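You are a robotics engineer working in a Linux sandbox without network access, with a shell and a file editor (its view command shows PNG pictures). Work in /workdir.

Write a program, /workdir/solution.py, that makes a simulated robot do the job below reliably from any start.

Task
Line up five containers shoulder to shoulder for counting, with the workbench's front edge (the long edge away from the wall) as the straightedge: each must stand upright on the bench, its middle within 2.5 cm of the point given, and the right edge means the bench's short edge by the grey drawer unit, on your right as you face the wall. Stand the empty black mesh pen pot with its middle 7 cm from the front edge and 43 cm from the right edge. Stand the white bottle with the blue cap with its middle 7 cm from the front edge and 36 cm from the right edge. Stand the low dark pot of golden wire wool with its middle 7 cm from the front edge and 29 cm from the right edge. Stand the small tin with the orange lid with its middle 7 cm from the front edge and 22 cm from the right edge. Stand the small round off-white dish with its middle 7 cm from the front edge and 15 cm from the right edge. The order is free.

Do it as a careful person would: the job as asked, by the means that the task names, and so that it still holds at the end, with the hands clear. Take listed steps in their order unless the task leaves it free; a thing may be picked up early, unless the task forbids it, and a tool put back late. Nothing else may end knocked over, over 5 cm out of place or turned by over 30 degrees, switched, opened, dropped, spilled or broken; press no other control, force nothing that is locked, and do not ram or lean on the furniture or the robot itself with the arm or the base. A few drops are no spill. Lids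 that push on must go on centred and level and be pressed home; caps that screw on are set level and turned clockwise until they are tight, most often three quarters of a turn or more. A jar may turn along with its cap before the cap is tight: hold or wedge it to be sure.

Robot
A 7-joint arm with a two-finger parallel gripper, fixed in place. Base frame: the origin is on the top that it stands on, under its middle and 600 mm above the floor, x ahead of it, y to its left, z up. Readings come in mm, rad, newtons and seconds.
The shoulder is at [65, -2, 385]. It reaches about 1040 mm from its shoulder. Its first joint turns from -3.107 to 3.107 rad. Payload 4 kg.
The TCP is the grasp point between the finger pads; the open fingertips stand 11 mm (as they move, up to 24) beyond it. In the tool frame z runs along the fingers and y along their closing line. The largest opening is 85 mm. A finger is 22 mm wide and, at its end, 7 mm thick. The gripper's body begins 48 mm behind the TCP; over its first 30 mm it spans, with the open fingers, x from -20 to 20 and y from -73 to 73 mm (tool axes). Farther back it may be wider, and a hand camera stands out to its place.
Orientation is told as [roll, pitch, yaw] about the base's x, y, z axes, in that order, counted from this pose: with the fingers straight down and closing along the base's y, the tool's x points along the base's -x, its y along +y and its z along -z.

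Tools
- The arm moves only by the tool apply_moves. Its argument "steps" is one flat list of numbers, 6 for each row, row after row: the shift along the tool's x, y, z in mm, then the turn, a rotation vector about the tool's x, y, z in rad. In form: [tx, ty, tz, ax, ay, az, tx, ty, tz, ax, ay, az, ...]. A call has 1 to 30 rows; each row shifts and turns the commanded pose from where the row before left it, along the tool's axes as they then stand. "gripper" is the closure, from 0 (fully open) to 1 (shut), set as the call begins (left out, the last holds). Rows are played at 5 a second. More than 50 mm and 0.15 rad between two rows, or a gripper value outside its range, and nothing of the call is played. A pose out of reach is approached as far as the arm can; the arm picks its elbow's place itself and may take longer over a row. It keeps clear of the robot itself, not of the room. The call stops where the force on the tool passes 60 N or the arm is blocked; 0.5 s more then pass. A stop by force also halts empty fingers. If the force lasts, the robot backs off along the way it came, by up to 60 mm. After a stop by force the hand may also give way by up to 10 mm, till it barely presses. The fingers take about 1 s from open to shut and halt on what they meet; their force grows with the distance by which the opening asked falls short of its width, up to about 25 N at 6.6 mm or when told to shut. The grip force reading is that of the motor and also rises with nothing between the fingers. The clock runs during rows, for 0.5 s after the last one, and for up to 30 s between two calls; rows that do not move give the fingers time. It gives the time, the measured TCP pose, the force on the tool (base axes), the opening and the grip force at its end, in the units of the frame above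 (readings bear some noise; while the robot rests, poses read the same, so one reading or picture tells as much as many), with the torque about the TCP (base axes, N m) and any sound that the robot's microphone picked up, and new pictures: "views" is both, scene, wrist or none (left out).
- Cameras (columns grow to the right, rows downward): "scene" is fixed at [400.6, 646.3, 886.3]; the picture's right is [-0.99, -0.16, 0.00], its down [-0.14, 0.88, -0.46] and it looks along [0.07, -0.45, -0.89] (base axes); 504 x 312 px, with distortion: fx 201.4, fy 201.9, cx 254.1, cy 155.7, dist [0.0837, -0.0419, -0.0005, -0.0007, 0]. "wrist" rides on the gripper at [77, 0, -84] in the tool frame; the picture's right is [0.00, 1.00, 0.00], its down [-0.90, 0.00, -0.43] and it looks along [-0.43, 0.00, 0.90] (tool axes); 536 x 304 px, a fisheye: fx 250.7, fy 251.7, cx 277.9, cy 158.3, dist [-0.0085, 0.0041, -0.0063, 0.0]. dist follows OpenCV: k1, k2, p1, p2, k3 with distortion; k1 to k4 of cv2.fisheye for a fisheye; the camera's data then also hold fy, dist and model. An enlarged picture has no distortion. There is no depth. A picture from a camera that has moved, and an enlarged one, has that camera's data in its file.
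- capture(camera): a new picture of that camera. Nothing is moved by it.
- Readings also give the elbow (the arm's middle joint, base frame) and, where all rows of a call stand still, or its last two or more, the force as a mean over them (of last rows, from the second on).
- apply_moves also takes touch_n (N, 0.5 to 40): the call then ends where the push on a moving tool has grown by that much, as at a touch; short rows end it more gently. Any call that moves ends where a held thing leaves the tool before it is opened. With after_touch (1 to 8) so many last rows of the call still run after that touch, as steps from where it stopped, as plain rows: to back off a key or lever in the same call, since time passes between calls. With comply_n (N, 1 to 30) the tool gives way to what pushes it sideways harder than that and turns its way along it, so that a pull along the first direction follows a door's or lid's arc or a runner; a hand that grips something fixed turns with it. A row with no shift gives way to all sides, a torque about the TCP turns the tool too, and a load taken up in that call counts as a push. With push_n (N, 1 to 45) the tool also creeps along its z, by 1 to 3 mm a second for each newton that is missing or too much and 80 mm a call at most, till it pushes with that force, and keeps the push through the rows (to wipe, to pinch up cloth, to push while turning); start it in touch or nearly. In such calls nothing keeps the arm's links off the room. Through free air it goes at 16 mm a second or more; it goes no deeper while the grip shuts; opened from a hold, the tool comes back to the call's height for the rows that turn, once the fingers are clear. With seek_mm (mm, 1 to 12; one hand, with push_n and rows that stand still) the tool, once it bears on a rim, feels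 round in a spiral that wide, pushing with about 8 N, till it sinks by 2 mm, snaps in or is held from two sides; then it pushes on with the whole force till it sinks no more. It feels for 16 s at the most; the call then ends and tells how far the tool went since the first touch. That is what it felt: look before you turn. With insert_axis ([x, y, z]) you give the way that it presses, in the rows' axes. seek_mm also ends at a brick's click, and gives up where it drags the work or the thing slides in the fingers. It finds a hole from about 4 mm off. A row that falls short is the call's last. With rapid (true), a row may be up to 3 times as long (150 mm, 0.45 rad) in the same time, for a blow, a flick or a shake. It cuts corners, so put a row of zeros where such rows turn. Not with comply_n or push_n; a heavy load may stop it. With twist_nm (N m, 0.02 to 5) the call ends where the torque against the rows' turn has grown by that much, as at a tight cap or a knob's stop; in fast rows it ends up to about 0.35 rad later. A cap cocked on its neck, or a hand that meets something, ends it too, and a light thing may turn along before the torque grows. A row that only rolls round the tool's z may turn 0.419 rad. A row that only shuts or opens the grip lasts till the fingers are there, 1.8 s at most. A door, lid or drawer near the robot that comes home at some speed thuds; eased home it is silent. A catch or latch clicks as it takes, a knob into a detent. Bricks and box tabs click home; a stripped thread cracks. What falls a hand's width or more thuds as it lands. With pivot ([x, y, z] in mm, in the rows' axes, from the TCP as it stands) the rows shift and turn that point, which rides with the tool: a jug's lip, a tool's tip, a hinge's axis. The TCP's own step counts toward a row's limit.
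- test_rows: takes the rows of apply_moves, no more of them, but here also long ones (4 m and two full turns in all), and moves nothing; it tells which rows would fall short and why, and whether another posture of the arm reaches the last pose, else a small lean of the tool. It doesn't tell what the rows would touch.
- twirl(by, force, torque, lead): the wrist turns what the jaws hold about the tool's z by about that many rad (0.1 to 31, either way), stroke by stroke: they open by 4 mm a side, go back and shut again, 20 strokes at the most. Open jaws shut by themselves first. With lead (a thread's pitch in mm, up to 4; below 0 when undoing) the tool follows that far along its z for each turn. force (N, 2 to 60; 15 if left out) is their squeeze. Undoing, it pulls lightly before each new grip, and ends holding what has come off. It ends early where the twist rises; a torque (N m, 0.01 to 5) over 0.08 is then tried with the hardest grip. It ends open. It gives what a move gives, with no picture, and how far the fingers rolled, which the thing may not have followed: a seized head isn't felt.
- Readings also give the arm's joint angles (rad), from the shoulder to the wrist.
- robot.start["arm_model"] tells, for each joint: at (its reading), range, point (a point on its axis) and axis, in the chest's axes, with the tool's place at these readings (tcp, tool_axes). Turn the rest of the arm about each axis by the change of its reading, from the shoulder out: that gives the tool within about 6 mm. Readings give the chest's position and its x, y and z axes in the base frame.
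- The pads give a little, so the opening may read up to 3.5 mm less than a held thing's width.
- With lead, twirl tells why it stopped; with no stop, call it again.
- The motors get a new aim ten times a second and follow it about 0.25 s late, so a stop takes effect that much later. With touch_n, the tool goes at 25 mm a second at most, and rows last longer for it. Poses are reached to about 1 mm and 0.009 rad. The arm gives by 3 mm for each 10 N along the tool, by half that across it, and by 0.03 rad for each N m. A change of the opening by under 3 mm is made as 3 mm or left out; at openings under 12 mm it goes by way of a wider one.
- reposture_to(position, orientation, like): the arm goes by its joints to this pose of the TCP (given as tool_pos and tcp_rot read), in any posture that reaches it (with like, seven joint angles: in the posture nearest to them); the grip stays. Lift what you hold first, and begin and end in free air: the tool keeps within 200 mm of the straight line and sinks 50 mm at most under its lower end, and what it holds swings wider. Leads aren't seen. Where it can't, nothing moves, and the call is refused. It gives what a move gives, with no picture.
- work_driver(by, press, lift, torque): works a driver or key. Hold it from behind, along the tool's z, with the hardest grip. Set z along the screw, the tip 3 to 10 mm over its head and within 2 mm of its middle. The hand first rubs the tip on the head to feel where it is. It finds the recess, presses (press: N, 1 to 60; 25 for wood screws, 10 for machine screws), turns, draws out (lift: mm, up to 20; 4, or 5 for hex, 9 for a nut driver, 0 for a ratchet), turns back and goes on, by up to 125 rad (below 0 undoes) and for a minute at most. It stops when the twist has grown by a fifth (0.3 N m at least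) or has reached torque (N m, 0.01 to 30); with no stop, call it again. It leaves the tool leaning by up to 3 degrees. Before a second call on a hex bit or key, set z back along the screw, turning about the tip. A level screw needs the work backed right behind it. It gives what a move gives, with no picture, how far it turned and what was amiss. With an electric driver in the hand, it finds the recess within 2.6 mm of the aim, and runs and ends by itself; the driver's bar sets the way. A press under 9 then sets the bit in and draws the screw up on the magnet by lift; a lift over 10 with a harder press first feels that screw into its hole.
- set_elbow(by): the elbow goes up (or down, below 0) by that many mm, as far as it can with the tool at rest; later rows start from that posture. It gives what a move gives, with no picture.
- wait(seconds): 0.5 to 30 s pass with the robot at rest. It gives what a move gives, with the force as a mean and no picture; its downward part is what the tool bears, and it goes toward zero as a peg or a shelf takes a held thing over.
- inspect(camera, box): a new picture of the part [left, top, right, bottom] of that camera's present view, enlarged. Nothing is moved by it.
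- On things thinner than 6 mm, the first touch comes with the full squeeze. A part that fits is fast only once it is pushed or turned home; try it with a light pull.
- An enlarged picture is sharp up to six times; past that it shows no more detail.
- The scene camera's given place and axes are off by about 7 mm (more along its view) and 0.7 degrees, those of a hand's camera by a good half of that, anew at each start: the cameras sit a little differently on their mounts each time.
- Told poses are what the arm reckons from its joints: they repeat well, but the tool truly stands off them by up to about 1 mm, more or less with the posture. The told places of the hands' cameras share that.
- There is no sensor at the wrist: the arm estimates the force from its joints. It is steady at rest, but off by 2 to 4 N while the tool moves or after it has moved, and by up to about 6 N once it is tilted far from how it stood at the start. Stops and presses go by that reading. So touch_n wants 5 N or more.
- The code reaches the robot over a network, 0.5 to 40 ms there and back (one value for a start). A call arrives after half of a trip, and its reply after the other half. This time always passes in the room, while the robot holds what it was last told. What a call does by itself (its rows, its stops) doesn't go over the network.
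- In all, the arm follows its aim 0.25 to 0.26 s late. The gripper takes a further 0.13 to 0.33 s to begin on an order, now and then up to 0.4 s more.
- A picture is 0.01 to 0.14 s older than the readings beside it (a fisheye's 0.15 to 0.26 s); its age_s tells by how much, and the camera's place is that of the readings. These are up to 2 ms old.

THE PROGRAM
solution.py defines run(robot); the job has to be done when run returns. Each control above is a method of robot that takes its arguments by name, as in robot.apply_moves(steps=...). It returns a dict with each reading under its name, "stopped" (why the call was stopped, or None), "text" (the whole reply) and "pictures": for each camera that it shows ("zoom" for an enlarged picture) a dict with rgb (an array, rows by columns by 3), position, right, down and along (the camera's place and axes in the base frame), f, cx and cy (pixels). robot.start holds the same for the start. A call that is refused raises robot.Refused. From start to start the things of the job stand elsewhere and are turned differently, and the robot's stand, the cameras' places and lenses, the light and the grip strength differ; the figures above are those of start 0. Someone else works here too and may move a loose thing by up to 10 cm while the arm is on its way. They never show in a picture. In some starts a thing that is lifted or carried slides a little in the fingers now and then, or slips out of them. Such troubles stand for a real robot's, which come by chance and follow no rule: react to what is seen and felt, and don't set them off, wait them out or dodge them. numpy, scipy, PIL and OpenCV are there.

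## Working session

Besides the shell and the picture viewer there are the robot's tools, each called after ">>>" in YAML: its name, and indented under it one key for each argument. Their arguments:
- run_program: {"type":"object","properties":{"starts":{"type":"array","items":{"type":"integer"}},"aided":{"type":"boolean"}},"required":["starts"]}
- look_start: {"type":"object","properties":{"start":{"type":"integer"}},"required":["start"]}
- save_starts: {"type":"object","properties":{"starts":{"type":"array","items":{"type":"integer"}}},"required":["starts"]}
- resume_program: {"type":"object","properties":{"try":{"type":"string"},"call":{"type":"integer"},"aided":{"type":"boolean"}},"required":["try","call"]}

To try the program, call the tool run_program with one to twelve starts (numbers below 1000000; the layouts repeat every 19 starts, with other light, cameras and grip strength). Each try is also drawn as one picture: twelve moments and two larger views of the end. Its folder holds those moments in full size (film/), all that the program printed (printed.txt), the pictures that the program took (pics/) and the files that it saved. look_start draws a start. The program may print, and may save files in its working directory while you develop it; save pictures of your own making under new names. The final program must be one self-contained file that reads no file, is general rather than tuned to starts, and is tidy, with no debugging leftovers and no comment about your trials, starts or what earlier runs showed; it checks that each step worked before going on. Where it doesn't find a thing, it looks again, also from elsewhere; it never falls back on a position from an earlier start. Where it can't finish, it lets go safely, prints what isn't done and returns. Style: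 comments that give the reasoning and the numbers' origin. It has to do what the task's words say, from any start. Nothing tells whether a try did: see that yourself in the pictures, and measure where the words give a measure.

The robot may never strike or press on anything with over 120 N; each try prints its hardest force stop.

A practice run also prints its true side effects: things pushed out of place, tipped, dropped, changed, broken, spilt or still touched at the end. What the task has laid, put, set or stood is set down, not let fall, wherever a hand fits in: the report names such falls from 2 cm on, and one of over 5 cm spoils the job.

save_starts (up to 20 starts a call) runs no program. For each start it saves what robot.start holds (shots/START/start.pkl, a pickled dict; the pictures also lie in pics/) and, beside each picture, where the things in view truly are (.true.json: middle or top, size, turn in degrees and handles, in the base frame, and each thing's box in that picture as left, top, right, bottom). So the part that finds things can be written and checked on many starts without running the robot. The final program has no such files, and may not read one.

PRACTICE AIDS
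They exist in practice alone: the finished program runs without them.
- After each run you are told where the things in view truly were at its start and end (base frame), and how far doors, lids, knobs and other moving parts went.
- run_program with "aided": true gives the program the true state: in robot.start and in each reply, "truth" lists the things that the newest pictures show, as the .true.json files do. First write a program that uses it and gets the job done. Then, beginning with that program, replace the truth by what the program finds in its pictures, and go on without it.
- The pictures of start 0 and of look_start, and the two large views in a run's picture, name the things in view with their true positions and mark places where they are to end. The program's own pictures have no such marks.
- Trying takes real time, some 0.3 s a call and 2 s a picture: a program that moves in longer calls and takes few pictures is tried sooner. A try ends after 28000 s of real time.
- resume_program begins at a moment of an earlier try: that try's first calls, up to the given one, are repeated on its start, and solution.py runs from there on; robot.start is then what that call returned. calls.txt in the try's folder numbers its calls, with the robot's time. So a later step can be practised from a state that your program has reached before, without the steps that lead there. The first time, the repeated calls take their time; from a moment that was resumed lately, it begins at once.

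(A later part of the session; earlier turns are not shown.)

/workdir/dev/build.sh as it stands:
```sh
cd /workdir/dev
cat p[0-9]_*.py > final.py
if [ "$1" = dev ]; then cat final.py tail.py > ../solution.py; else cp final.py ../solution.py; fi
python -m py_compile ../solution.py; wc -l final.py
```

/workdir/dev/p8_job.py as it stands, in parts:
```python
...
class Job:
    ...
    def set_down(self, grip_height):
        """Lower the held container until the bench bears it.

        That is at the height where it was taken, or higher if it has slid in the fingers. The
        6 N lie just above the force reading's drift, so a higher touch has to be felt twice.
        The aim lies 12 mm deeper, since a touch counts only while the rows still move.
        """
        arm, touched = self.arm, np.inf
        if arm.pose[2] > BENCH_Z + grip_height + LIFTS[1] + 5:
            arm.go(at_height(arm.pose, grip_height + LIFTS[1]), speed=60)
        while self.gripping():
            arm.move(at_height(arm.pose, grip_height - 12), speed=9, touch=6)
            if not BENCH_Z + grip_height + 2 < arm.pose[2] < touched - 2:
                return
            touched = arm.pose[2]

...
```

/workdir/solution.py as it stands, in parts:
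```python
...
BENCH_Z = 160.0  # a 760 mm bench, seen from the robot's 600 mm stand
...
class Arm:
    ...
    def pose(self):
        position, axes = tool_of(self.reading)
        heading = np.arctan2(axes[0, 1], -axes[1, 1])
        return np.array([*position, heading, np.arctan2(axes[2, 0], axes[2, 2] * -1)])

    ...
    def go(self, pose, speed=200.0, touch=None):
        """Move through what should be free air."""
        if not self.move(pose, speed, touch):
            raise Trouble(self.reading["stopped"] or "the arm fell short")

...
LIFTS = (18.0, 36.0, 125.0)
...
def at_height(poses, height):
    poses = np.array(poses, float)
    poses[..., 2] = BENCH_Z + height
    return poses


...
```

```bash
cd /workdir; python - <<'E'
p='dev/p8_job.py';s=open(p).read()
old='''        if arm.pose[2] > BENCH_Z + grip_height + LIFTS[1] + 5:
            arm.go(at_height(arm.pose, grip_height + LIFTS[1]), speed=60)
'''
assert old in s
s=s.replace(old,'');open(p,'w').write(s)
E
sh dev/build.sh; awk 'length>100' solution.py; grep -n -i -E 'trial|start|debug|truth|open\(|pickle|earlier|run [0-9]' solution.py; grep -n -B3 -A1 '^# -----' solution.py | head -90; tail -c 200 solution.py | cat -A | tail -3
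```

```text
1260 final.py
412:        start, end = (np.stack(view.project(p), -1) for p in (places, places + directions))
413:        return start, (end - start) / np.linalg.norm(end - start, axis=-1, keepdims=True)
608:# From robot.start["arm_model"]: where the shoulder's axes meet, and the three lengths.
666:        self.reading = robot.start
819:def find_route(room, thing, start, end, lift):
830:    stops = np.r_[[start[:2], end[:2]], stops]
832:    swings = wrap(np.array([start[3], end[3]]) - bearing(stops[:2]))
834:    poses = np.c_[stops, np.full(len(stops), start[2] + lift), bearing(stops) + swing,
835:                  np.full(len(stops), start[4])]
920:def steps(start, end, longest):
921:    """Poses that lead from start to end in even steps."""
922:    count = int(np.linalg.norm(end[:3] - start[:3]) / longest) + 1
923:    return np.linspace(start, end, count + 1)[1:]
1006:        earlier measurement only where they differ by more than that view can be off.
1087:        for start, end in zip(plan.route, plan.route[1:]):
1089:            for pose in steps(start, end, 120):
18-from scipy.sparse.csgraph import dijkstra
19-from scipy.spatial.transform import Rotation
20-
21:# ---------------------------------------------------------------------------- the job
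22-
--
73-    """A step did not work out; the hand has to let go and look again."""
74-
75-
76:# ---------------------------------------------------------------------------- hand and arm
77-
--
127-    return boxes
128-
129-
130:# ---------------------------------------------------------------------------- pictures
131-
--
371-    return sorted(found, key=lambda place: -place[0])
372-
373-
374:# ---------------------------------------------------------------------------- camera mount
375-
--
434-    return least_squares(misses, np.zeros(6)).x * spread
435-
436-
437:# ---------------------------------------------------------------------------- the bench
438-
--
514-    return bench if np.bincount(agreeing, minlength=2).min() >= 10 else None
515-
516-
517:# ---------------------------------------------------------------------------- the clutter
518-
--
603-        return self.clearance(centres[..., None, :] + foot, container).min(-1)
604-
605-
606:# ---------------------------------------------------------------------------- the arm
607-
--
716-        return self.reading["gripper_width"]
717-
718-
719:# ---------------------------------------------------------------------------- planning
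720-
--
894-    return None
895-
896-
897:# ---------------------------------------------------------------------------- doing the job
898-
            print(f"Not done: the {thing.name} stands {miss:.0f} mm from its point.")$
        else:$
            print(f"Not done: the {thing.name} was not found standing upright.")$
```

>>> run_program:
  starts: [1013,1014,1015,1016,1017,1018,1019,1020,1021,1022,1023,1024]

```text
start 1013: the program ran to its end; ended at 267 s after 163 calls; force stops 0; side effects: none; picture: runs/013_start1013/film.png
truly, at the start (base frame, mm): pen pot middle [877.0, 478.0, 209.0], turned -87.0 degrees; workbench middle [1100.0, 170.0, -220.0], turned 180.0 degrees; alcohol bottle middle [577.0, 515.0, 215.0], turned 97.0 degrees; tip cleaner pot middle [650.0, 470.0, 175.0], turned 180.0 degrees; sealed tin of flux middle [820.0, 350.0, 179.0], turned 180.0 degrees; alcohol dish middle [882.0, 125.0, 173.0], turned -73.0 degrees; soldering iron middle [415.0, 215.0, 194.0], turned -90.0 degrees; iron cord middle [329.0, 201.0, 166.0]; iron rest middle [415.0, 205.0, 182.0], turned -90.0 degrees; tube of solder wire middle [495.0, 292.0, 169.0], turned -90.0 degrees; tweezers leaf middle [536.0, 304.0, 165.0], turned to -0.0 degrees (shut 0.0, open 4.0); tweezers middle [541.0, 295.0, 165.0], turned -90.0 degrees
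truly, at the end (base frame, mm): pen pot middle [681.0, 600.0, 209.0], turned -50.0 degrees; workbench middle [1100.0, 170.0, -220.0], turned 180.0 degrees; alcohol bottle middle [610.0, 599.0, 215.0], turned 75.0 degrees; tip cleaner pot middle [541.0, 600.0, 175.0], turned -179.0 degrees; sealed tin of flux middle [472.0, 600.0, 179.0], turned 175.0 degrees; alcohol dish middle [399.0, 600.0, 173.0], turned -45.0 degrees; lid middle [610.0, 599.0, 266.0], turned 75.0 degrees; brass wool middle [541.0, 600.0, 178.0], turned -179.0 degrees; tube of solder wire middle [495.0, 292.0, 169.0], turned -90.0 degrees; magnetic post middle [680.0, 312.0, 173.0], turned 180.0 degrees; steel holder plate middle [650.0, 290.0, 162.0], turned 180.0 degrees; soldering iron middle [415.0, 215.0, 194.0], turned -90.0 degrees; iron rest middle [415.0, 205.0, 182.0], turned -90.0 degrees; iron cord middle [329.0, 201.0, 166.0]
truly, parts that move: tweezers leaf turns from 0 (shut) to 4 (open) degrees: -0 at the start, -0 to -0 on the way, -0 at the end; fan rotor turns from 0 (shut) to 360 (open) degrees: -0 at the start, -0 to -0 on the way, -0 at the end; heat dial turns from -60 (shut) to 60 (open) degrees: -60 at the start, -60 to -60 on the way, -60 at the end; station power switch turns from -12 (shut) to 12 (open) degrees: -12 at the start, -12 to -12 on the way, -12 at the end; fan switch turns from -12 (shut) to 12 (open) degrees: -12 at the start, -12 to -12 on the way, -12 at the end; tablet home key slides from 0 (shut) to 1 (open) mm: -0 at the start, -0 to -0 on the way, -0 at the end
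The pen pot stands 2 mm from its point.
The bottle stands 1 mm from its point.
The wool pot stands 1 mm from its point.
The tin stands 1 mm from its point.
The dish stands 2 mm from its point.

start 1014: the program ran to its end; ended at 272 s after 167 calls; force stops 0; side effects: none; picture: runs/013_start1014/film.png
truly, at the start (base frame, mm): pen pot middle [926.0, -355.0, 209.0], turned -47.0 degrees; workbench middle [863.0, -693.0, -220.0], turned 135.0 degrees; alcohol bottle middle [660.0, 103.0, 215.0], turned -57.0 degrees; tip cleaner pot middle [757.0, -163.0, 175.0], turned 135.0 degrees; sealed tin of flux middle [722.0, -350.0, 179.0], turned 138.0 degrees; alcohol dish middle [753.0, -530.0, 173.0], turned -136.0 degrees; soldering iron middle [410.0, -177.0, 194.0], turned -135.0 degrees; iron rest middle [403.0, -184.0, 182.0], turned -135.0 degrees; fan rotor middle [361.0, -544.0, 264.0], turned to -0.0 degrees (shut 0.0, open 360.0); heat dial middle [172.0, -341.0, 204.0], turned to -60.0 degrees (shut -60.0, open 60.0); station power switch middle [210.0, -384.0, 184.0], turned to -12.0 degrees (shut -12.0, open 12.0); iron cord middle [339.0, -126.0, 166.0]; parts tray middle [509.0, -396.0, 166.0], turned 135.0 degrees; tube of solder wire middle [521.0, -179.0, 169.0], turned -135.0 degrees; fume fan middle [357.0, -548.0, 246.0], turned 135.0 degrees; tweezers leaf middle [558.0, -199.0, 165.0], turned to -0.0 degrees (shut 0.0, open 4.0)
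truly, at the end (base frame, mm): pen pot middle [872.0, -91.0, 209.0], turned -30.0 degrees; workbench middle [863.0, -693.0, -220.0], turned 135.0 degrees; alcohol bottle middle [822.0, -43.0, 215.0], turned -94.0 degrees; tip cleaner pot middle [773.0, 8.0, 175.0], turned 137.0 degrees; sealed tin of flux middle [724.0, 57.0, 179.0], turned 159.0 degrees; alcohol dish middle [673.0, 106.0, 173.0], turned -114.0 degrees; lid middle [822.0, -43.0, 266.0], turned -94.0 degrees; brass wool middle [773.0, 8.0, 178.0], turned 137.0 degrees; tube of solder wire middle [521.0, -179.0, 169.0], turned -135.0 degrees; tweezers leaf middle [558.0, -199.0, 165.0], turned to -0.0 degrees (shut 0.0, open 4.0); magnetic post middle [638.0, -256.0, 173.0], turned 135.0 degrees; steel holder plate middle [629.0, -290.0, 162.0], turned 135.0 degrees; soldering iron middle [410.0, -177.0, 194.0], turned -135.0 degrees; iron rest middle [403.0, -184.0, 182.0], turned -135.0 degrees; iron cord middle [339.0, -126.0, 166.0]
truly, parts that move: fan rotor turns from 0 (shut) to 360 (open) degrees: -0 at the start, -0 to -0 on the way, -0 at the end; heat dial turns from -60 (shut) to 60 (open) degrees: -60 at the start, -60 to -60 on the way, -60 at the end; station power switch turns from -12 (shut) to 12 (open) degrees: -12 at the start, -12 to -12 on the way, -12 at the end; tweezers leaf turns from 0 (shut) to 4 (open) degrees: -0 at the start, -0 to -0 on the way, -0 at the end; fan switch turns from -12 (shut) to 12 (open) degrees: -12 at the start, -12 to -12 on the way, -12 at the end; tablet home key slides from 0 (shut) to 1 (open) mm: -0 at the start, -0 to -0 on the way, -0 at the end
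The pen pot stands 2 mm from its point.
The bottle stands 2 mm from its point.
The wool pot stands 2 mm from its point.
The tin stands 3 mm from its point.
The dish stands 1 mm from its point.

start 1015: the program ran to its end; ended at 268 s after 167 calls; force stops 0; side effects: none; picture: runs/013_start1015/film.png
truly, at the start (base frame, mm): pen pot middle [801.0, 460.0, 209.0], turned -1.0 degrees; workbench middle [1100.0, 170.0, -220.0], turned 180.0 degrees; alcohol bottle middle [501.0, 598.0, 215.0], turned 85.0 degrees; tip cleaner pot middle [650.0, 470.0, 175.0], turned 180.0 degrees; sealed tin of flux middle [767.0, 293.0, 179.0], turned 169.0 degrees; alcohol dish middle [848.0, 130.0, 173.0], turned 174.0 degrees; soldering iron middle [415.0, 215.0, 194.0], turned -90.0 degrees; iron cord middle [329.0, 201.0, 166.0]; iron rest middle [415.0, 205.0, 182.0], turned -90.0 degrees; tube of solder wire middle [495.0, 292.0, 169.0], turned -90.0 degrees; tweezers leaf middle [536.0, 304.0, 165.0], turned to -0.0 degrees (shut 0.0, open 4.0); tweezers middle [541.0, 295.0, 165.0], turned -90.0 degrees; lid middle [501.0, 598.0, 266.0], turned 85.0 degrees; magnetic post middle [620.0, 267.0, 173.0], turned 180.0 degrees; magnetic post middle [632.0, 320.0, 173.0], turned 180.0 degrees; steel holder plate middle [650.0, 290.0, 162.0], turned 180.0 degrees
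truly, at the end (base frame, mm): pen pot middle [680.0, 599.0, 209.0], turned 11.0 degrees; workbench middle [1100.0, 170.0, -220.0], turned 180.0 degrees; alcohol bottle middle [610.0, 599.0, 215.0], turned 42.0 degrees; tip cleaner pot middle [541.0, 600.0, 175.0], turned -179.0 degrees; sealed tin of flux middle [470.0, 600.0, 179.0], turned 166.0 degrees; alcohol dish middle [400.0, 599.0, 173.0], turned -171.0 degrees; lid middle [610.0, 599.0, 266.0], turned 42.0 degrees; brass wool middle [541.0, 600.0, 178.0], turned -179.0 degrees; tube of solder wire middle [495.0, 292.0, 169.0], turned -90.0 degrees; magnetic post middle [632.0, 320.0, 173.0], turned 180.0 degrees; tweezers middle [541.0, 295.0, 165.0], turned -90.0 degrees; tweezers leaf middle [536.0, 304.0, 165.0], turned to -0.0 degrees (shut 0.0, open 4.0); magnetic post middle [680.0, 312.0, 173.0], turned 180.0 degrees; steel holder plate middle [650.0, 290.0, 162.0], turned 180.0 degrees; soldering iron middle [415.0, 215.0, 194.0], turned -90.0 degrees; magnetic post middle [668.0, 260.0, 173.0], turned 180.0 degrees
truly, parts that move: tweezers leaf turns from 0 (shut) to 4 (open) degrees: -0 at the start, -0 to -0 on the way, -0 at the end; fan rotor turns from 0 (shut) to 360 (open) degrees: -0 at the start, -0 to -0 on the way, -0 at the end; heat dial turns from -60 (shut) to 60 (open) degrees: -60 at the start, -60 to -60 on the way, -60 at the end; station power switch turns from -12 (shut) to 12 (open) degrees: -12 at the start, -12 to -12 on the way, -12 at the end; fan switch turns from -12 (shut) to 12 (open) degrees: -12 at the start, -12 to -12 on the way, -12 at the end; tablet home key slides from 0 (shut) to 1 (open) mm: -0 at the start, -0 to -0 on the way, -0 at the end
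The pen pot stands 1 mm from its point.
The bottle stands 1 mm from its point.
The wool pot stands 0 mm from its point.
The tin stands 1 mm from its point.
The dish stands 1 mm from its point.

start 1016: the program ran to its end; ended at 306 s after 187 calls; force stops 0; side effects: none; picture: runs/013_start1016/film.png
truly, at the start (base frame, mm): pen pot middle [853.0, 429.0, 209.0], turned -172.0 degrees; workbench middle [1100.0, 120.0, -220.0], turned 180.0 degrees; alcohol bottle middle [403.0, 472.0, 215.0], turned 3.0 degrees; tip cleaner pot middle [650.0, 420.0, 175.0], turned 180.0 degrees; sealed tin of flux middle [828.0, 274.0, 179.0], turned 74.0 degrees; alcohol dish middle [800.0, 177.0, 173.0], turned 1.0 degrees; heat dial middle [363.0, -120.0, 204.0], turned to -60.0 degrees (shut -60.0, open 60.0); soldering iron middle [415.0, 165.0, 194.0], turned -90.0 degrees; iron rest middle [415.0, 155.0, 182.0], turned -90.0 degrees; iron cord middle [329.0, 151.0, 166.0]; station power switch middle [420.0, -123.0, 184.0], turned to -12.0 degrees (shut -12.0, open 12.0); soldering station middle [385.0, -190.0, 204.0], turned 180.0 degrees; fan rotor middle [640.0, -129.0, 264.0], turned to -0.0 degrees (shut 0.0, open 360.0); tube of solder wire middle [495.0, 242.0, 169.0], turned -90.0 degrees; fume fan middle [640.0, -135.0, 246.0], turned 180.0 degrees; tweezers leaf middle [536.0, 254.0, 165.0], turned to -0.0 degrees (shut 0.0, open 4.0)
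truly, at the end (base frame, mm): pen pot middle [679.0, 549.0, 209.0], turned -158.0 degrees; workbench middle [1100.0, 120.0, -220.0], turned 180.0 degrees; alcohol bottle middle [609.0, 550.0, 215.0], turned -42.0 degrees; tip cleaner pot middle [540.0, 550.0, 175.0], turned -179.0 degrees; sealed tin of flux middle [470.0, 551.0, 179.0], turned 72.0 degrees; alcohol dish middle [398.0, 551.0, 173.0], turned 10.0 degrees; lid middle [609.0, 550.0, 266.0], turned -42.0 degrees; brass wool middle [540.0, 550.0, 178.0], turned -179.0 degrees; tube of solder wire middle [495.0, 242.0, 169.0], turned -90.0 degrees; tweezers leaf middle [536.0, 254.0, 165.0], turned to -0.0 degrees (shut 0.0, open 4.0); magnetic post middle [680.0, 262.0, 173.0], turned 180.0 degrees; steel holder plate middle [650.0, 240.0, 162.0], turned 180.0 degrees; soldering iron middle [415.0, 165.0, 194.0], turned -90.0 degrees; iron rest middle [415.0, 155.0, 182.0], turned -90.0 degrees; iron cord middle [329.0, 151.0, 166.0]
truly, parts that move: heat dial turns from -60 (shut) to 60 (open) degrees: -60 at the start, -60 to -60 on the way, -60 at the end; station power switch turns from -12 (shut) to 12 (open) degrees: -12 at the start, -12 to -12 on the way, -12 at the end; fan rotor turns from 0 (shut) to 360 (open) degrees: -0 at the start, -0 to -0 on the way, -0 at the end; tweezers leaf turns from 0 (shut) to 4 (open) degrees: -0 at the start, -0 to -0 on the way, -0 at the end; fan switch turns from -12 (shut) to 12 (open) degrees: -12 at the start, -12 to -12 on the way, -12 at the end; tablet home key slides from 0 (shut) to 1 (open) mm: -0 at the start, -0 to -0 on the way, -0 at the end
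The pen pot stands 0 mm from its point.
The bottle stands 0 mm from its point.
The wool pot stands 1 mm from its point.
The tin stands 1 mm from its point.
The dish stands 2 mm from its point.

start 1017: the program ran to its end; ended at 286 s after 172 calls; force stops 0; side effects: none; picture: runs/013_start1017/film.png
truly, at the start (base frame, mm): pen pot middle [900.0, 394.0, 209.0], turned 179.0 degrees; workbench middle [1100.0, 70.0, -220.0], turned 180.0 degrees; alcohol bottle middle [471.0, 551.0, 215.0], turned 95.0 degrees; tip cleaner pot middle [650.0, 370.0, 175.0], turned 180.0 degrees; sealed tin of flux middle [787.0, 259.0, 179.0], turned 177.0 degrees; alcohol dish middle [821.0, 123.0, 173.0], turned 17.0 degrees; fan rotor middle [640.0, -179.0, 264.0], turned to -0.0 degrees (shut 0.0, open 360.0); fume fan middle [640.0, -185.0, 246.0], turned 180.0 degrees; station power switch middle [420.0, -173.0, 184.0], turned to -12.0 degrees (shut -12.0, open 12.0); fan switch middle [690.0, -138.0, 178.0], turned to -12.0 degrees (shut -12.0, open 12.0); heat dial middle [363.0, -170.0, 204.0], turned to -60.0 degrees (shut -60.0, open 60.0); soldering station middle [385.0, -240.0, 204.0], turned 180.0 degrees; parts tray middle [640.0, 30.0, 166.0], turned 180.0 degrees; usb-a socket middle [708.0, 1.0, 167.0], turned -90.0 degrees; usb-a socket middle [707.0, 19.0, 167.0], turned -88.0 degrees; usb-a socket middle [725.0, 19.0, 167.0], turned -90.0 degrees
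truly, at the end (base frame, mm): pen pot middle [681.0, 498.0, 209.0], turned -160.0 degrees; workbench middle [1100.0, 70.0, -220.0], turned 180.0 degrees; alcohol bottle middle [612.0, 499.0, 215.0], turned 60.0 degrees; tip cleaner pot middle [541.0, 499.0, 175.0], turned -178.0 degrees; sealed tin of flux middle [470.0, 499.0, 179.0], turned -176.0 degrees; alcohol dish middle [401.0, 499.0, 173.0], turned 40.0 degrees; lid middle [611.0, 499.0, 266.0], turned 60.0 degrees; brass wool middle [541.0, 499.0, 178.0], turned -178.0 degrees; tube of solder wire middle [495.0, 192.0, 169.0], turned -90.0 degrees; tweezers leaf middle [536.0, 204.0, 165.0], turned to -0.0 degrees (shut 0.0, open 4.0); tweezers middle [541.0, 195.0, 165.0], turned -90.0 degrees; magnetic post middle [632.0, 220.0, 173.0], turned 180.0 degrees; magnetic post middle [680.0, 212.0, 173.0], turned 180.0 degrees; steel holder plate middle [650.0, 190.0, 162.0], turned 180.0 degrees; soldering iron middle [415.0, 115.0, 194.0], turned -90.0 degrees; magnetic post middle [668.0, 160.0, 173.0], turned 180.0 degrees
truly, parts that move: fan rotor turns from 0 (shut) to 360 (open) degrees: -0 at the start, -0 to -0 on the way, -0 at the end; station power switch turns from -12 (shut) to 12 (open) degrees: -12 at the start, -12 to -12 on the way, -12 at the end; fan switch turns from -12 (shut) to 12 (open) degrees: -12 at the start, -12 to -12 on the way, -12 at the end; heat dial turns from -60 (shut) to 60 (open) degrees: -60 at the start, -60 to -60 on the way, -60 at the end; tweezers leaf turns from 0 (shut) to 4 (open) degrees: -0 at the start, -0 to -0 on the way, -0 at the end; tablet home key slides from 0 (shut) to 1 (open) mm: -0 at the start, -0 to -0 on the way, -0 at the end
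The pen pot stands 1 mm from its point.
The bottle stands 1 mm from its point.
The wool pot stands 0 mm from its point.
The tin stands 1 mm from its point.
The dish stands 0 mm from its point.

start 1018: the program ran to its end; ended at 285 s after 176 calls; force stops 0; side effects: none; picture: runs/013_start1018/film.png
truly, at the start (base frame, mm): pen pot middle [813.0, 339.0, 209.0], turned -86.0 degrees; workbench middle [1100.0, 70.0, -220.0], turned 180.0 degrees; alcohol bottle middle [525.0, 535.0, 215.0], turned -4.0 degrees; tip cleaner pot middle [650.0, 370.0, 175.0], turned -180.0 degrees; sealed tin of flux middle [902.0, 242.0, 179.0], turned 68.0 degrees; alcohol dish middle [863.0, -48.0, 173.0], turned 1.0 degrees; lid middle [525.0, 535.0, 266.0], turned -4.0 degrees
truly, at the end (base frame, mm): pen pot middle [682.0, 498.0, 209.0], turned -68.0 degrees; workbench middle [1100.0, 70.0, -220.0], turned 180.0 degrees; alcohol bottle middle [611.0, 498.0, 215.0], turned -35.0 degrees; tip cleaner pot middle [541.0, 499.0, 175.0], turned -178.0 degrees; sealed tin of flux middle [472.0, 499.0, 179.0], turned 79.0 degrees; alcohol dish middle [400.0, 498.0, 173.0], turned 96.0 degrees; lid middle [611.0, 498.0, 266.0], turned -35.0 degrees; brass wool middle [541.0, 498.0, 178.0], turned -178.0 degrees; tube of solder wire middle [495.0, 192.0, 169.0], turned -90.0 degrees; tweezers leaf middle [536.0, 204.0, 165.0], turned to -0.0 degrees (shut 0.0, open 4.0); magnetic post middle [632.0, 220.0, 173.0], turned 180.0 degrees; magnetic post middle [680.0, 212.0, 173.0], turned 180.0 degrees; steel holder plate middle [650.0, 190.0, 162.0], turned 180.0 degrees; soldering iron middle [415.0, 115.0, 194.0], turned -90.0 degrees;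 magnetic post middle [668.0, 160.0, 173.0], turned 180.0 degrees; iron rest middle [415.0, 105.0, 182.0], turned -90.0 degrees
truly, parts that move: tweezers leaf turns from 0 (shut) to 4 (open) degrees: -0 at the start, -0 to -0 on the way, -0 at the end; fan rotor turns from 0 (shut) to 360 (open) degrees: -0 at the start, -0 to -0 on the way, -0 at the end; heat dial turns from -60 (shut) to 60 (open) degrees: -60 at the start, -60 to -60 on the way, -60 at the end; station power switch turns from -12 (shut) to 12 (open) degrees: -12 at the start, -12 to -12 on the way, -12 at the end; fan switch turns from -12 (shut) to 12 (open) degrees: -12 at the start, -12 to -12 on the way, -12 at the end; tablet home key slides from 0 (shut) to 1 (open) mm: -0 at the start, -0 to -0 on the way, -0 at the end
The pen pot stands 1 mm from its point.
The bottle stands 0 mm from its point.
The wool pot stands 0 mm from its point.
The tin stands 1 mm from its point.
The dish stands 1 mm from its point.

start 1019: the program ran to its end; ended at 289 s after 170 calls; force stops 0; side effects: none; picture: runs/013_start1019/film.png
truly, at the start (base frame, mm): pen pot middle [820.0, 440.0, 209.0], turned 180.0 degrees; workbench middle [1100.0, 120.0, -220.0], turned 180.0 degrees; alcohol bottle middle [433.0, 396.0, 215.0], turned 72.0 degrees; tip cleaner pot middle [650.0, 420.0, 175.0], turned 180.0 degrees; sealed tin of flux middle [943.0, 318.0, 179.0], turned -82.0 degrees; alcohol dish middle [792.0, 85.0, 173.0], turned 98.0 degrees; soldering iron middle [415.0, 165.0, 194.0], turned -90.0 degrees; lid middle [433.0, 396.0, 266.0], turned 72.0 degrees; tube of solder wire middle [495.0, 242.0, 169.0], turned -90.0 degrees; iron rest middle [415.0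, 155.0, 182.0], turned -90.0 degrees; tweezers leaf middle [536.0, 254.0, 165.0], turned to -0.0 degrees (shut 0.0, open 4.0); tweezers middle [541.0, 245.0, 165.0], turned -90.0 degrees; iron cord middle [329.0, 151.0, 166.0]; magnetic post middle [620.0, 217.0, 173.0], turned 180.0 degrees; magnetic post middle [632.0, 270.0, 173.0], turned 180.0 degrees; steel holder plate middle [650.0, 240.0, 162.0], turned 180.0 degrees
truly, at the end (base frame, mm): pen pot middle [681.0, 548.0, 209.0], turned -169.0 degrees; workbench middle [1100.0, 120.0, -220.0], turned 180.0 degrees; alcohol bottle middle [612.0, 550.0, 215.0], turned 10.0 degrees; tip cleaner pot middle [541.0, 549.0, 175.0], turned -178.0 degrees; sealed tin of flux middle [472.0, 549.0, 179.0], turned -85.0 degrees; alcohol dish middle [401.0, 549.0, 173.0], turned 126.0 degrees; lid middle [612.0, 550.0, 266.0], turned 10.0 degrees; brass wool middle [541.0, 548.0, 178.0], turned -178.0 degrees; tube of solder wire middle [495.0, 242.0, 169.0], turned -90.0 degrees; magnetic post middle [632.0, 270.0, 173.0], turned 180.0 degrees; tweezers middle [541.0, 245.0, 165.0], turned -90.0 degrees; tweezers leaf middle [536.0, 254.0, 165.0], turned to -0.0 degrees (shut 0.0, open 4.0); magnetic post middle [680.0, 262.0, 173.0], turned 180.0 degrees; steel holder plate middle [650.0, 240.0, 162.0], turned 180.0 degrees; soldering iron middle [415.0, 165.0, 194.0], turned -90.0 degrees; iron rest middle [415.0, 155.0, 182.0], turned -90.0 degrees
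truly, parts that move: tweezers leaf turns from 0 (shut) to 4 (open) degrees: -0 at the start, -0 to -0 on the way, -0 at the end; fan rotor turns from 0 (shut) to 360 (open) degrees: -0 at the start, -0 to -0 on the way, -0 at the end; heat dial turns from -60 (shut) to 60 (open) degrees: -60 at the start, -60 to -60 on the way, -60 at the end; station power switch turns from -12 (shut) to 12 (open) degrees: -12 at the start, -12 to -12 on the way, -12 at the end; fan switch turns from -12 (shut) to 12 (open) degrees: -12 at the start, -12 to -12 on the way, -12 at the end; tablet home key slides from 0 (shut) to 1 (open) mm: -0 at the start, -0 to -0 on the way, -0 at the end
The pen pot stands 2 mm from its point.
The bottle stands 1 mm from its point.
The wool pot stands 1 mm from its point.
The tin stands 2 mm from its point.
The dish stands 1 mm from its point.

start 1020: the program ran to its end; ended at 265 s after 168 calls; force stops 0; side effects: none; picture: runs/013_start1020/film.png
truly, at the start (base frame, mm): pen pot middle [821.0, 450.0, 209.0], turned -88.0 degrees; workbench middle [1150.0, 120.0, -220.0], turned 180.0 degrees; alcohol bottle middle [501.0, 591.0, 215.0], turned -98.0 degrees; tip cleaner pot middle [700.0, 420.0, 175.0], turned 180.0 degrees; sealed tin of flux middle [992.0, 318.0, 179.0], turned -9.0 degrees; alcohol dish middle [827.0, 257.0, 173.0], turned 176.0 degrees; soldering iron middle [465.0, 165.0, 194.0], turned -90.0 degrees; iron cord middle [379.0, 151.0, 166.0]; iron rest middle [465.0, 155.0, 182.0], turned -90.0 degrees; tube of solder wire middle [545.0, 242.0, 169.0], turned -90.0 degrees; tweezers leaf middle [586.0, 254.0, 165.0], turned to -0.0 degrees (shut 0.0, open 4.0); tweezers middle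 [591.0, 245.0, 165.0], turned -90.0 degrees; lid middle [501.0, 591.0, 266.0], turned -98.0 degrees; magnetic post middle [670.0, 217.0, 173.0], turned 180.0 degrees; magnetic post middle [682.0, 270.0, 173.0], turned 180.0 degrees; steel holder plate middle [700.0, 240.0, 162.0], turned 180.0 degrees
truly, at the end (base frame, mm): pen pot middle [731.0, 551.0, 209.0], turned -79.0 degrees; workbench middle [1150.0, 120.0, -220.0], turned 180.0 degrees; alcohol bottle middle [660.0, 551.0, 215.0], turned -133.0 degrees; tip cleaner pot middle [590.0, 551.0, 175.0], turned -179.0 degrees; sealed tin of flux middle [521.0, 552.0, 179.0], turned -2.0 degrees; alcohol dish middle [450.0, 551.0, 173.0], turned -172.0 degrees; lid middle [660.0, 551.0, 266.0], turned -133.0 degrees; brass wool middle [590.0, 551.0, 178.0], turned -179.0 degrees; tube of solder wire middle [545.0, 242.0, 169.0], turned -90.0 degrees; tweezers leaf middle [586.0, 254.0, 165.0], turned to -0.0 degrees (shut 0.0, open 4.0); magnetic post middle [682.0, 270.0, 173.0], turned 180.0 degrees; magnetic post middle [730.0, 262.0, 173.0], turned 180.0 degrees; steel holder plate middle [700.0, 240.0, 162.0], turned 180.0 degrees; soldering iron middle [465.0, 165.0, 194.0], turned -90.0 degrees; iron rest middle [465.0, 155.0, 182.0], turned -90.0 degrees; iron cord middle [379.0, 151.0, 166.0]
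truly, parts that move: tweezers leaf turns from 0 (shut) to 4 (open) degrees: -0 at the start, -0 to -0 on the way, -0 at the end; heat dial turns from -60 (shut) to 60 (open) degrees: -60 at the start, -60 to -60 on the way, -60 at the end; station power switch turns from -12 (shut) to 12 (open) degrees: -12 at the start, -12 to -12 on the way, -12 at the end; fan rotor turns from 0 (shut) to 360 (open) degrees: -0 at the start, -0 to -0 on the way, -0 at the end; fan switch turns from -12 (shut) to 12 (open) degrees: -12 at the start, -12 to -12 on the way, -12 at the end; tablet home key slides from 0 (shut) to 1 (open) mm: -0 at the start, -0 to -0 on the way, -0 at the end
The pen pot stands 1 mm from its point.
The bottle stands 0 mm from its point.
The wool pot stands 3 mm from its point.
The tin stands 1 mm from its point.
The dish stands 1 mm from its point.

start 1021: the program ran to its end; ended at 270 s after 164 calls; force stops 0; side effects: none; picture: runs/013_start1021/film.png
truly, at the start (base frame, mm): pen pot middle [803.0, 414.0, 209.0], turned 176.0 degrees; workbench middle [1100.0, 120.0, -220.0], turned 180.0 degrees; alcohol bottle middle [533.0, 452.0, 215.0], turned 84.0 degrees; tip cleaner pot middle [650.0, 420.0, 175.0], turned 180.0 degrees; sealed tin of flux middle [887.0, 346.0, 179.0], turned -1.0 degrees; alcohol dish middle [904.0, 257.0, 173.0], turned -19.0 degrees; soldering iron middle [415.0, 165.0, 194.0], turned -90.0 degrees; iron rest middle [415.0, 155.0, 182.0], turned -90.0 degrees; iron cord middle [329.0, 151.0, 166.0]; tube of solder wire middle [495.0, 242.0, 169.0], turned -90.0 degrees; tweezers leaf middle [536.0, 254.0, 165.0], turned to -0.0 degrees (shut 0.0, open 4.0); tweezers middle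 [541.0, 245.0, 165.0], turned -90.0 degrees; magnetic post middle [620.0, 217.0, 173.0], turned 180.0 degrees; lid middle [533.0, 452.0, 266.0], turned 84.0 degrees; parts tray middle [640.0, 80.0, 166.0], turned 180.0 degrees; magnetic post middle [632.0, 270.0, 173.0], turned 180.0 degrees
truly, at the end (base frame, mm): pen pot middle [681.0, 551.0, 209.0], turned -171.0 degrees; workbench middle [1100.0, 120.0, -220.0], turned 180.0 degrees; alcohol bottle middle [611.0, 551.0, 215.0], turned 49.0 degrees; tip cleaner pot middle [540.0, 551.0, 175.0], turned -178.0 degrees; sealed tin of flux middle [471.0, 550.0, 179.0], turned 17.0 degrees; alcohol dish middle [400.0, 550.0, 173.0], turned -2.0 degrees; lid middle [611.0, 551.0, 266.0], turned 49.0 degrees; brass wool middle [540.0, 551.0, 178.0], turned -178.0 degrees; tube of solder wire middle [495.0, 242.0, 169.0], turned -90.0 degrees; magnetic post middle [632.0, 270.0, 173.0], turned 180.0 degrees; magnetic post middle [680.0, 262.0, 173.0], turned 180.0 degrees; steel holder plate middle [650.0, 240.0, 162.0], turned 180.0 degrees; soldering iron middle [415.0, 165.0, 194.0], turned -90.0 degrees; iron rest middle [415.0, 155.0, 182.0], turned -90.0 degrees; iron cord middle [329.0, 151.0, 166.0]
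truly, parts that move: tweezers leaf turns from 0 (shut) to 4 (open) degrees: -0 at the start, -0 to -0 on the way, -0 at the end; fan rotor turns from 0 (shut) to 360 (open) degrees: -0 at the start, -0 to -0 on the way, -0 at the end; heat dial turns from -60 (shut) to 60 (open) degrees: -60 at the start, -60 to -60 on the way, -60 at the end; station power switch turns from -12 (shut) to 12 (open) degrees: -12 at the start, -12 to -12 on the way, -12 at the end; fan switch turns from -12 (shut) to 12 (open) degrees: -12 at the start, -12 to -12 on the way, -12 at the end; tablet home key slides from 0 (shut) to 1 (open) mm: -0 at the start, -0 to -0 on the way, -0 at the end
The pen pot stands 1 mm from its point.
The bottle stands 1 mm from its point.
The wool pot stands 1 mm from its point.
The tin stands 1 mm from its point.
The dish stands 1 mm from its point.

start 1022: the program ran to its end; ended at 298 s after 181 calls; force stops 0; side effects: none; picture: runs/013_start1022/film.png
truly, at the start (base frame, mm): pen pot middle [819.0, 349.0, 209.0], turned -95.0 degrees; workbench middle [1150.0, 70.0, -220.0], turned 180.0 degrees; alcohol bottle middle [435.0, 450.0, 215.0], turned 98.0 degrees; tip cleaner pot middle [700.0, 370.0, 175.0], turned 180.0 degrees; sealed tin of flux middle [1002.0, 185.0, 179.0], turned -85.0 degrees; alcohol dish middle [899.0, 45.0, 173.0], turned 168.0 degrees; lid middle [435.0, 450.0, 266.0], turned 98.0 degrees
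truly, at the end (base frame, mm): pen pot middle [733.0, 502.0, 209.0], turned -83.0 degrees; workbench middle [1150.0, 70.0, -220.0], turned 180.0 degrees; alcohol bottle middle [662.0, 502.0, 215.0], turned 64.0 degrees; tip cleaner pot middle [592.0, 502.0, 175.0], turned -178.0 degrees; sealed tin of flux middle [521.0, 502.0, 179.0], turned -60.0 degrees; alcohol dish middle [451.0, 501.0, 173.0], turned -171.0 degrees; lid middle [662.0, 502.0, 266.0], turned 64.0 degrees; brass wool middle [592.0, 502.0, 178.0], turned -178.0 degrees; tube of solder wire middle [545.0, 192.0, 169.0], turned -90.0 degrees; tweezers leaf middle [586.0, 204.0, 165.0], turned to -0.0 degrees (shut 0.0, open 4.0); magnetic post middle [682.0, 220.0, 173.0], turned 180.0 degrees; steel holder plate middle [700.0, 190.0, 162.0], turned 180.0 degrees; soldering iron middle [465.0, 115.0, 194.0], turned -90.0 degrees; iron rest middle [465.0, 105.0, 182.0], turned -90.0 degrees; iron cord middle [379.0, 101.0, 166.0]
truly, parts that move: tweezers leaf turns from 0 (shut) to 4 (open) degrees: -0 at the start, -0 to -0 on the way, -0 at the end; heat dial turns from -60 (shut) to 60 (open) degrees: -60 at the start, -60 to -60 on the way, -60 at the end; station power switch turns from -12 (shut) to 12 (open) degrees: -12 at the start, -12 to -12 on the way, -12 at the end; fan rotor turns from 0 (shut) to 360 (open) degrees: -0 at the start, -0 to -0 on the way, -0 at the end; fan switch turns from -12 (shut) to 12 (open) degrees: -12 at the start, -12 to -12 on the way, -12 at the end; tablet home key slides from 0 (shut) to 1 (open) mm: -0 at the start, -0 to -0 on the way, -0 at the end
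The pen pot stands 8 mm from its point.
The bottle stands 1 mm from its point.
The wool pot stands 2 mm from its point.
The tin stands 1 mm from its point.
The dish stands 1 mm from its point.

start 1023: the program ran to its end; ended at 273 s after 167 calls; force stops 0; side effects: none; picture: runs/013_start1023/film.png
truly, at the start (base frame, mm): pen pot middle [750.0, 394.0, 209.0], turned -88.0 degrees; workbench middle [1100.0, 120.0, -220.0], turned 180.0 degrees; alcohol bottle middle [542.0, 363.0, 215.0], turned 94.0 degrees; tip cleaner pot middle [650.0, 420.0, 175.0], turned -180.0 degrees; sealed tin of flux middle [851.0, 347.0, 179.0], turned 180.0 degrees; alcohol dish middle [784.0, 211.0, 173.0], turned -162.0 degrees; lid middle [542.0, 363.0, 266.0], turned 94.0 degrees; soldering iron middle [415.0, 165.0, 194.0], turned -90.0 degrees; iron cord middle [329.0, 151.0, 166.0]; tube of solder wire middle [495.0, 242.0, 169.0], turned -90.0 degrees; iron rest middle [415.0, 155.0, 182.0], turned -90.0 degrees; tweezers leaf middle [536.0, 254.0, 165.0], turned to -0.0 degrees (shut 0.0, open 4.0); tweezers middle [541.0, 245.0, 165.0], turned -90.0 degrees; magnetic post middle [632.0, 270.0, 173.0], turned 180.0 degrees; magnetic post middle [620.0, 217.0, 173.0], turned 180.0 degrees; brass wool middle [650.0, 420.0, 178.0], turned -180.0 degrees
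truly, at the end (base frame, mm): pen pot middle [681.0, 551.0, 209.0], turned -76.0 degrees; workbench middle [1100.0, 120.0, -220.0], turned 180.0 degrees; alcohol bottle middle [612.0, 551.0, 215.0], turned 66.0 degrees; tip cleaner pot middle [542.0, 551.0, 175.0], turned -179.0 degrees; sealed tin of flux middle [472.0, 551.0, 179.0], turned 173.0 degrees; alcohol dish middle [400.0, 550.0, 173.0], turned -144.0 degrees; lid middle [612.0, 551.0, 266.0], turned 66.0 degrees; brass wool middle [542.0, 551.0, 178.0], turned -179.0 degrees; tube of solder wire middle [495.0, 242.0, 169.0], turned -90.0 degrees; magnetic post middle [632.0, 270.0, 173.0], turned 180.0 degrees; tweezers middle [541.0, 245.0, 165.0], turned -90.0 degrees; tweezers leaf middle [536.0, 254.0, 165.0], turned to -0.0 degrees (shut 0.0, open 4.0); magnetic post middle [680.0, 262.0, 173.0], turned 180.0 degrees; steel holder plate middle [650.0, 240.0, 162.0], turned 180.0 degrees; magnetic post middle [620.0, 217.0, 173.0], turned 180.0 degrees; soldering iron middle [415.0, 165.0, 194.0], turned -90.0 degrees
truly, parts that move: tweezers leaf turns from 0 (shut) to 4 (open) degrees: -0 at the start, -0 to -0 on the way, -0 at the end; fan rotor turns from 0 (shut) to 360 (open) degrees: -0 at the start, -0 to -0 on the way, -0 at the end; heat dial turns from -60 (shut) to 60 (open) degrees: -60 at the start, -60 to -60 on the way, -60 at the end; station power switch turns from -12 (shut) to 12 (open) degrees: -12 at the start, -12 to -12 on the way, -12 at the end; fan switch turns from -12 (shut) to 12 (open) degrees: -12 at the start, -12 to -12 on the way, -12 at the end; tablet home key slides from 0 (shut) to 1 (open) mm: -0 at the start, -0 to -0 on the way, -0 at the end
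The pen pot stands 0 mm from its point.
The bottle stands 1 mm from its point.
The wool pot stands 1 mm from its point.
The tin stands 1 mm from its point.
The dish stands 1 mm from its point.

start 1024: the program ran to its end; ended at 302 s after 181 calls; force stops 0; side effects: none; picture: runs/013_start1024/film.png
truly, at the start (base frame, mm): pen pot middle [820.0, 440.0, 209.0], turned 180.0 degrees; workbench middle [1100.0, 120.0, -220.0], turned 180.0 degrees; alcohol bottle middle [565.0, 458.0, 215.0], turned 68.0 degrees; tip cleaner pot middle [650.0, 420.0, 175.0], turned -180.0 degrees; sealed tin of flux middle [861.0, 65.0, 179.0], turned 19.0 degrees; alcohol dish middle [953.0, 240.0, 173.0], turned -90.0 degrees; soldering iron middle [415.0, 165.0, 194.0], turned -90.0 degrees; iron cord middle [329.0, 151.0, 166.0]; lid middle [565.0, 458.0, 266.0], turned 68.0 degrees; tube of solder wire middle [495.0, 242.0, 169.0], turned -90.0 degrees; iron rest middle [415.0, 155.0, 182.0], turned -90.0 degrees; tweezers leaf middle [536.0, 254.0, 165.0], turned to -0.0 degrees (shut 0.0, open 4.0); tweezers middle [541.0, 245.0, 165.0], turned -90.0 degrees
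truly, at the end (base frame, mm): pen pot middle [680.0, 548.0, 209.0], turned -168.0 degrees; workbench middle [1100.0, 120.0, -220.0], turned 180.0 degrees; alcohol bottle middle [610.0, 548.0, 215.0], turned 34.0 degrees; tip cleaner pot middle [540.0, 549.0, 175.0], turned -179.0 degrees; sealed tin of flux middle [472.0, 548.0, 179.0], turned 32.0 degrees; alcohol dish middle [400.0, 549.0, 173.0], turned -82.0 degrees; lid middle [610.0, 548.0, 266.0], turned 34.0 degrees; brass wool middle [540.0, 549.0, 178.0], turned -179.0 degrees; tube of solder wire middle [495.0, 242.0, 169.0], turned -90.0 degrees; magnetic post middle [632.0, 270.0, 173.0], turned 180.0 degrees; tweezers leaf middle [536.0, 254.0, 165.0], turned to -0.0 degrees (shut 0.0, open 4.0); tweezers middle [541.0, 245.0, 165.0], turned -90.0 degrees; magnetic post middle [680.0, 262.0, 173.0], turned 180.0 degrees; steel holder plate middle [650.0, 240.0, 162.0], turned 180.0 degrees; magnetic post middle [620.0, 217.0, 173.0], turned 180.0 degrees; soldering iron middle [415.0, 165.0, 194.0], turned -90.0 degrees
truly, parts that move: tweezers leaf turns from 0 (shut) to 4 (open) degrees: -0 at the start, -0 to -0 on the way, -0 at the end; fan rotor turns from 0 (shut) to 360 (open) degrees: -0 at the start, -0 to -0 on the way, -0 at the end; heat dial turns from -60 (shut) to 60 (open) degrees: -60 at the start, -60 to -60 on the way, -60 at the end; station power switch turns from -12 (shut) to 12 (open) degrees: -12 at the start, -12 to -12 on the way, -12 at the end; fan switch turns from -12 (shut) to 12 (open) degrees: -12 at the start, -12 to -12 on the way, -12 at the end; tablet home key slides from 0 (shut) to 1 (open) mm: -0 at the start, -0 to -0 on the way, -0 at the end
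The dish: it is no longer where it stood. Looking again.
The pen pot stands 1 mm from its point.
The bottle stands 0 mm from its point.
The wool pot stands 0 mm from its point.
The tin stands 1 mm from its point.
The dish stands 1 mm from its point.
```

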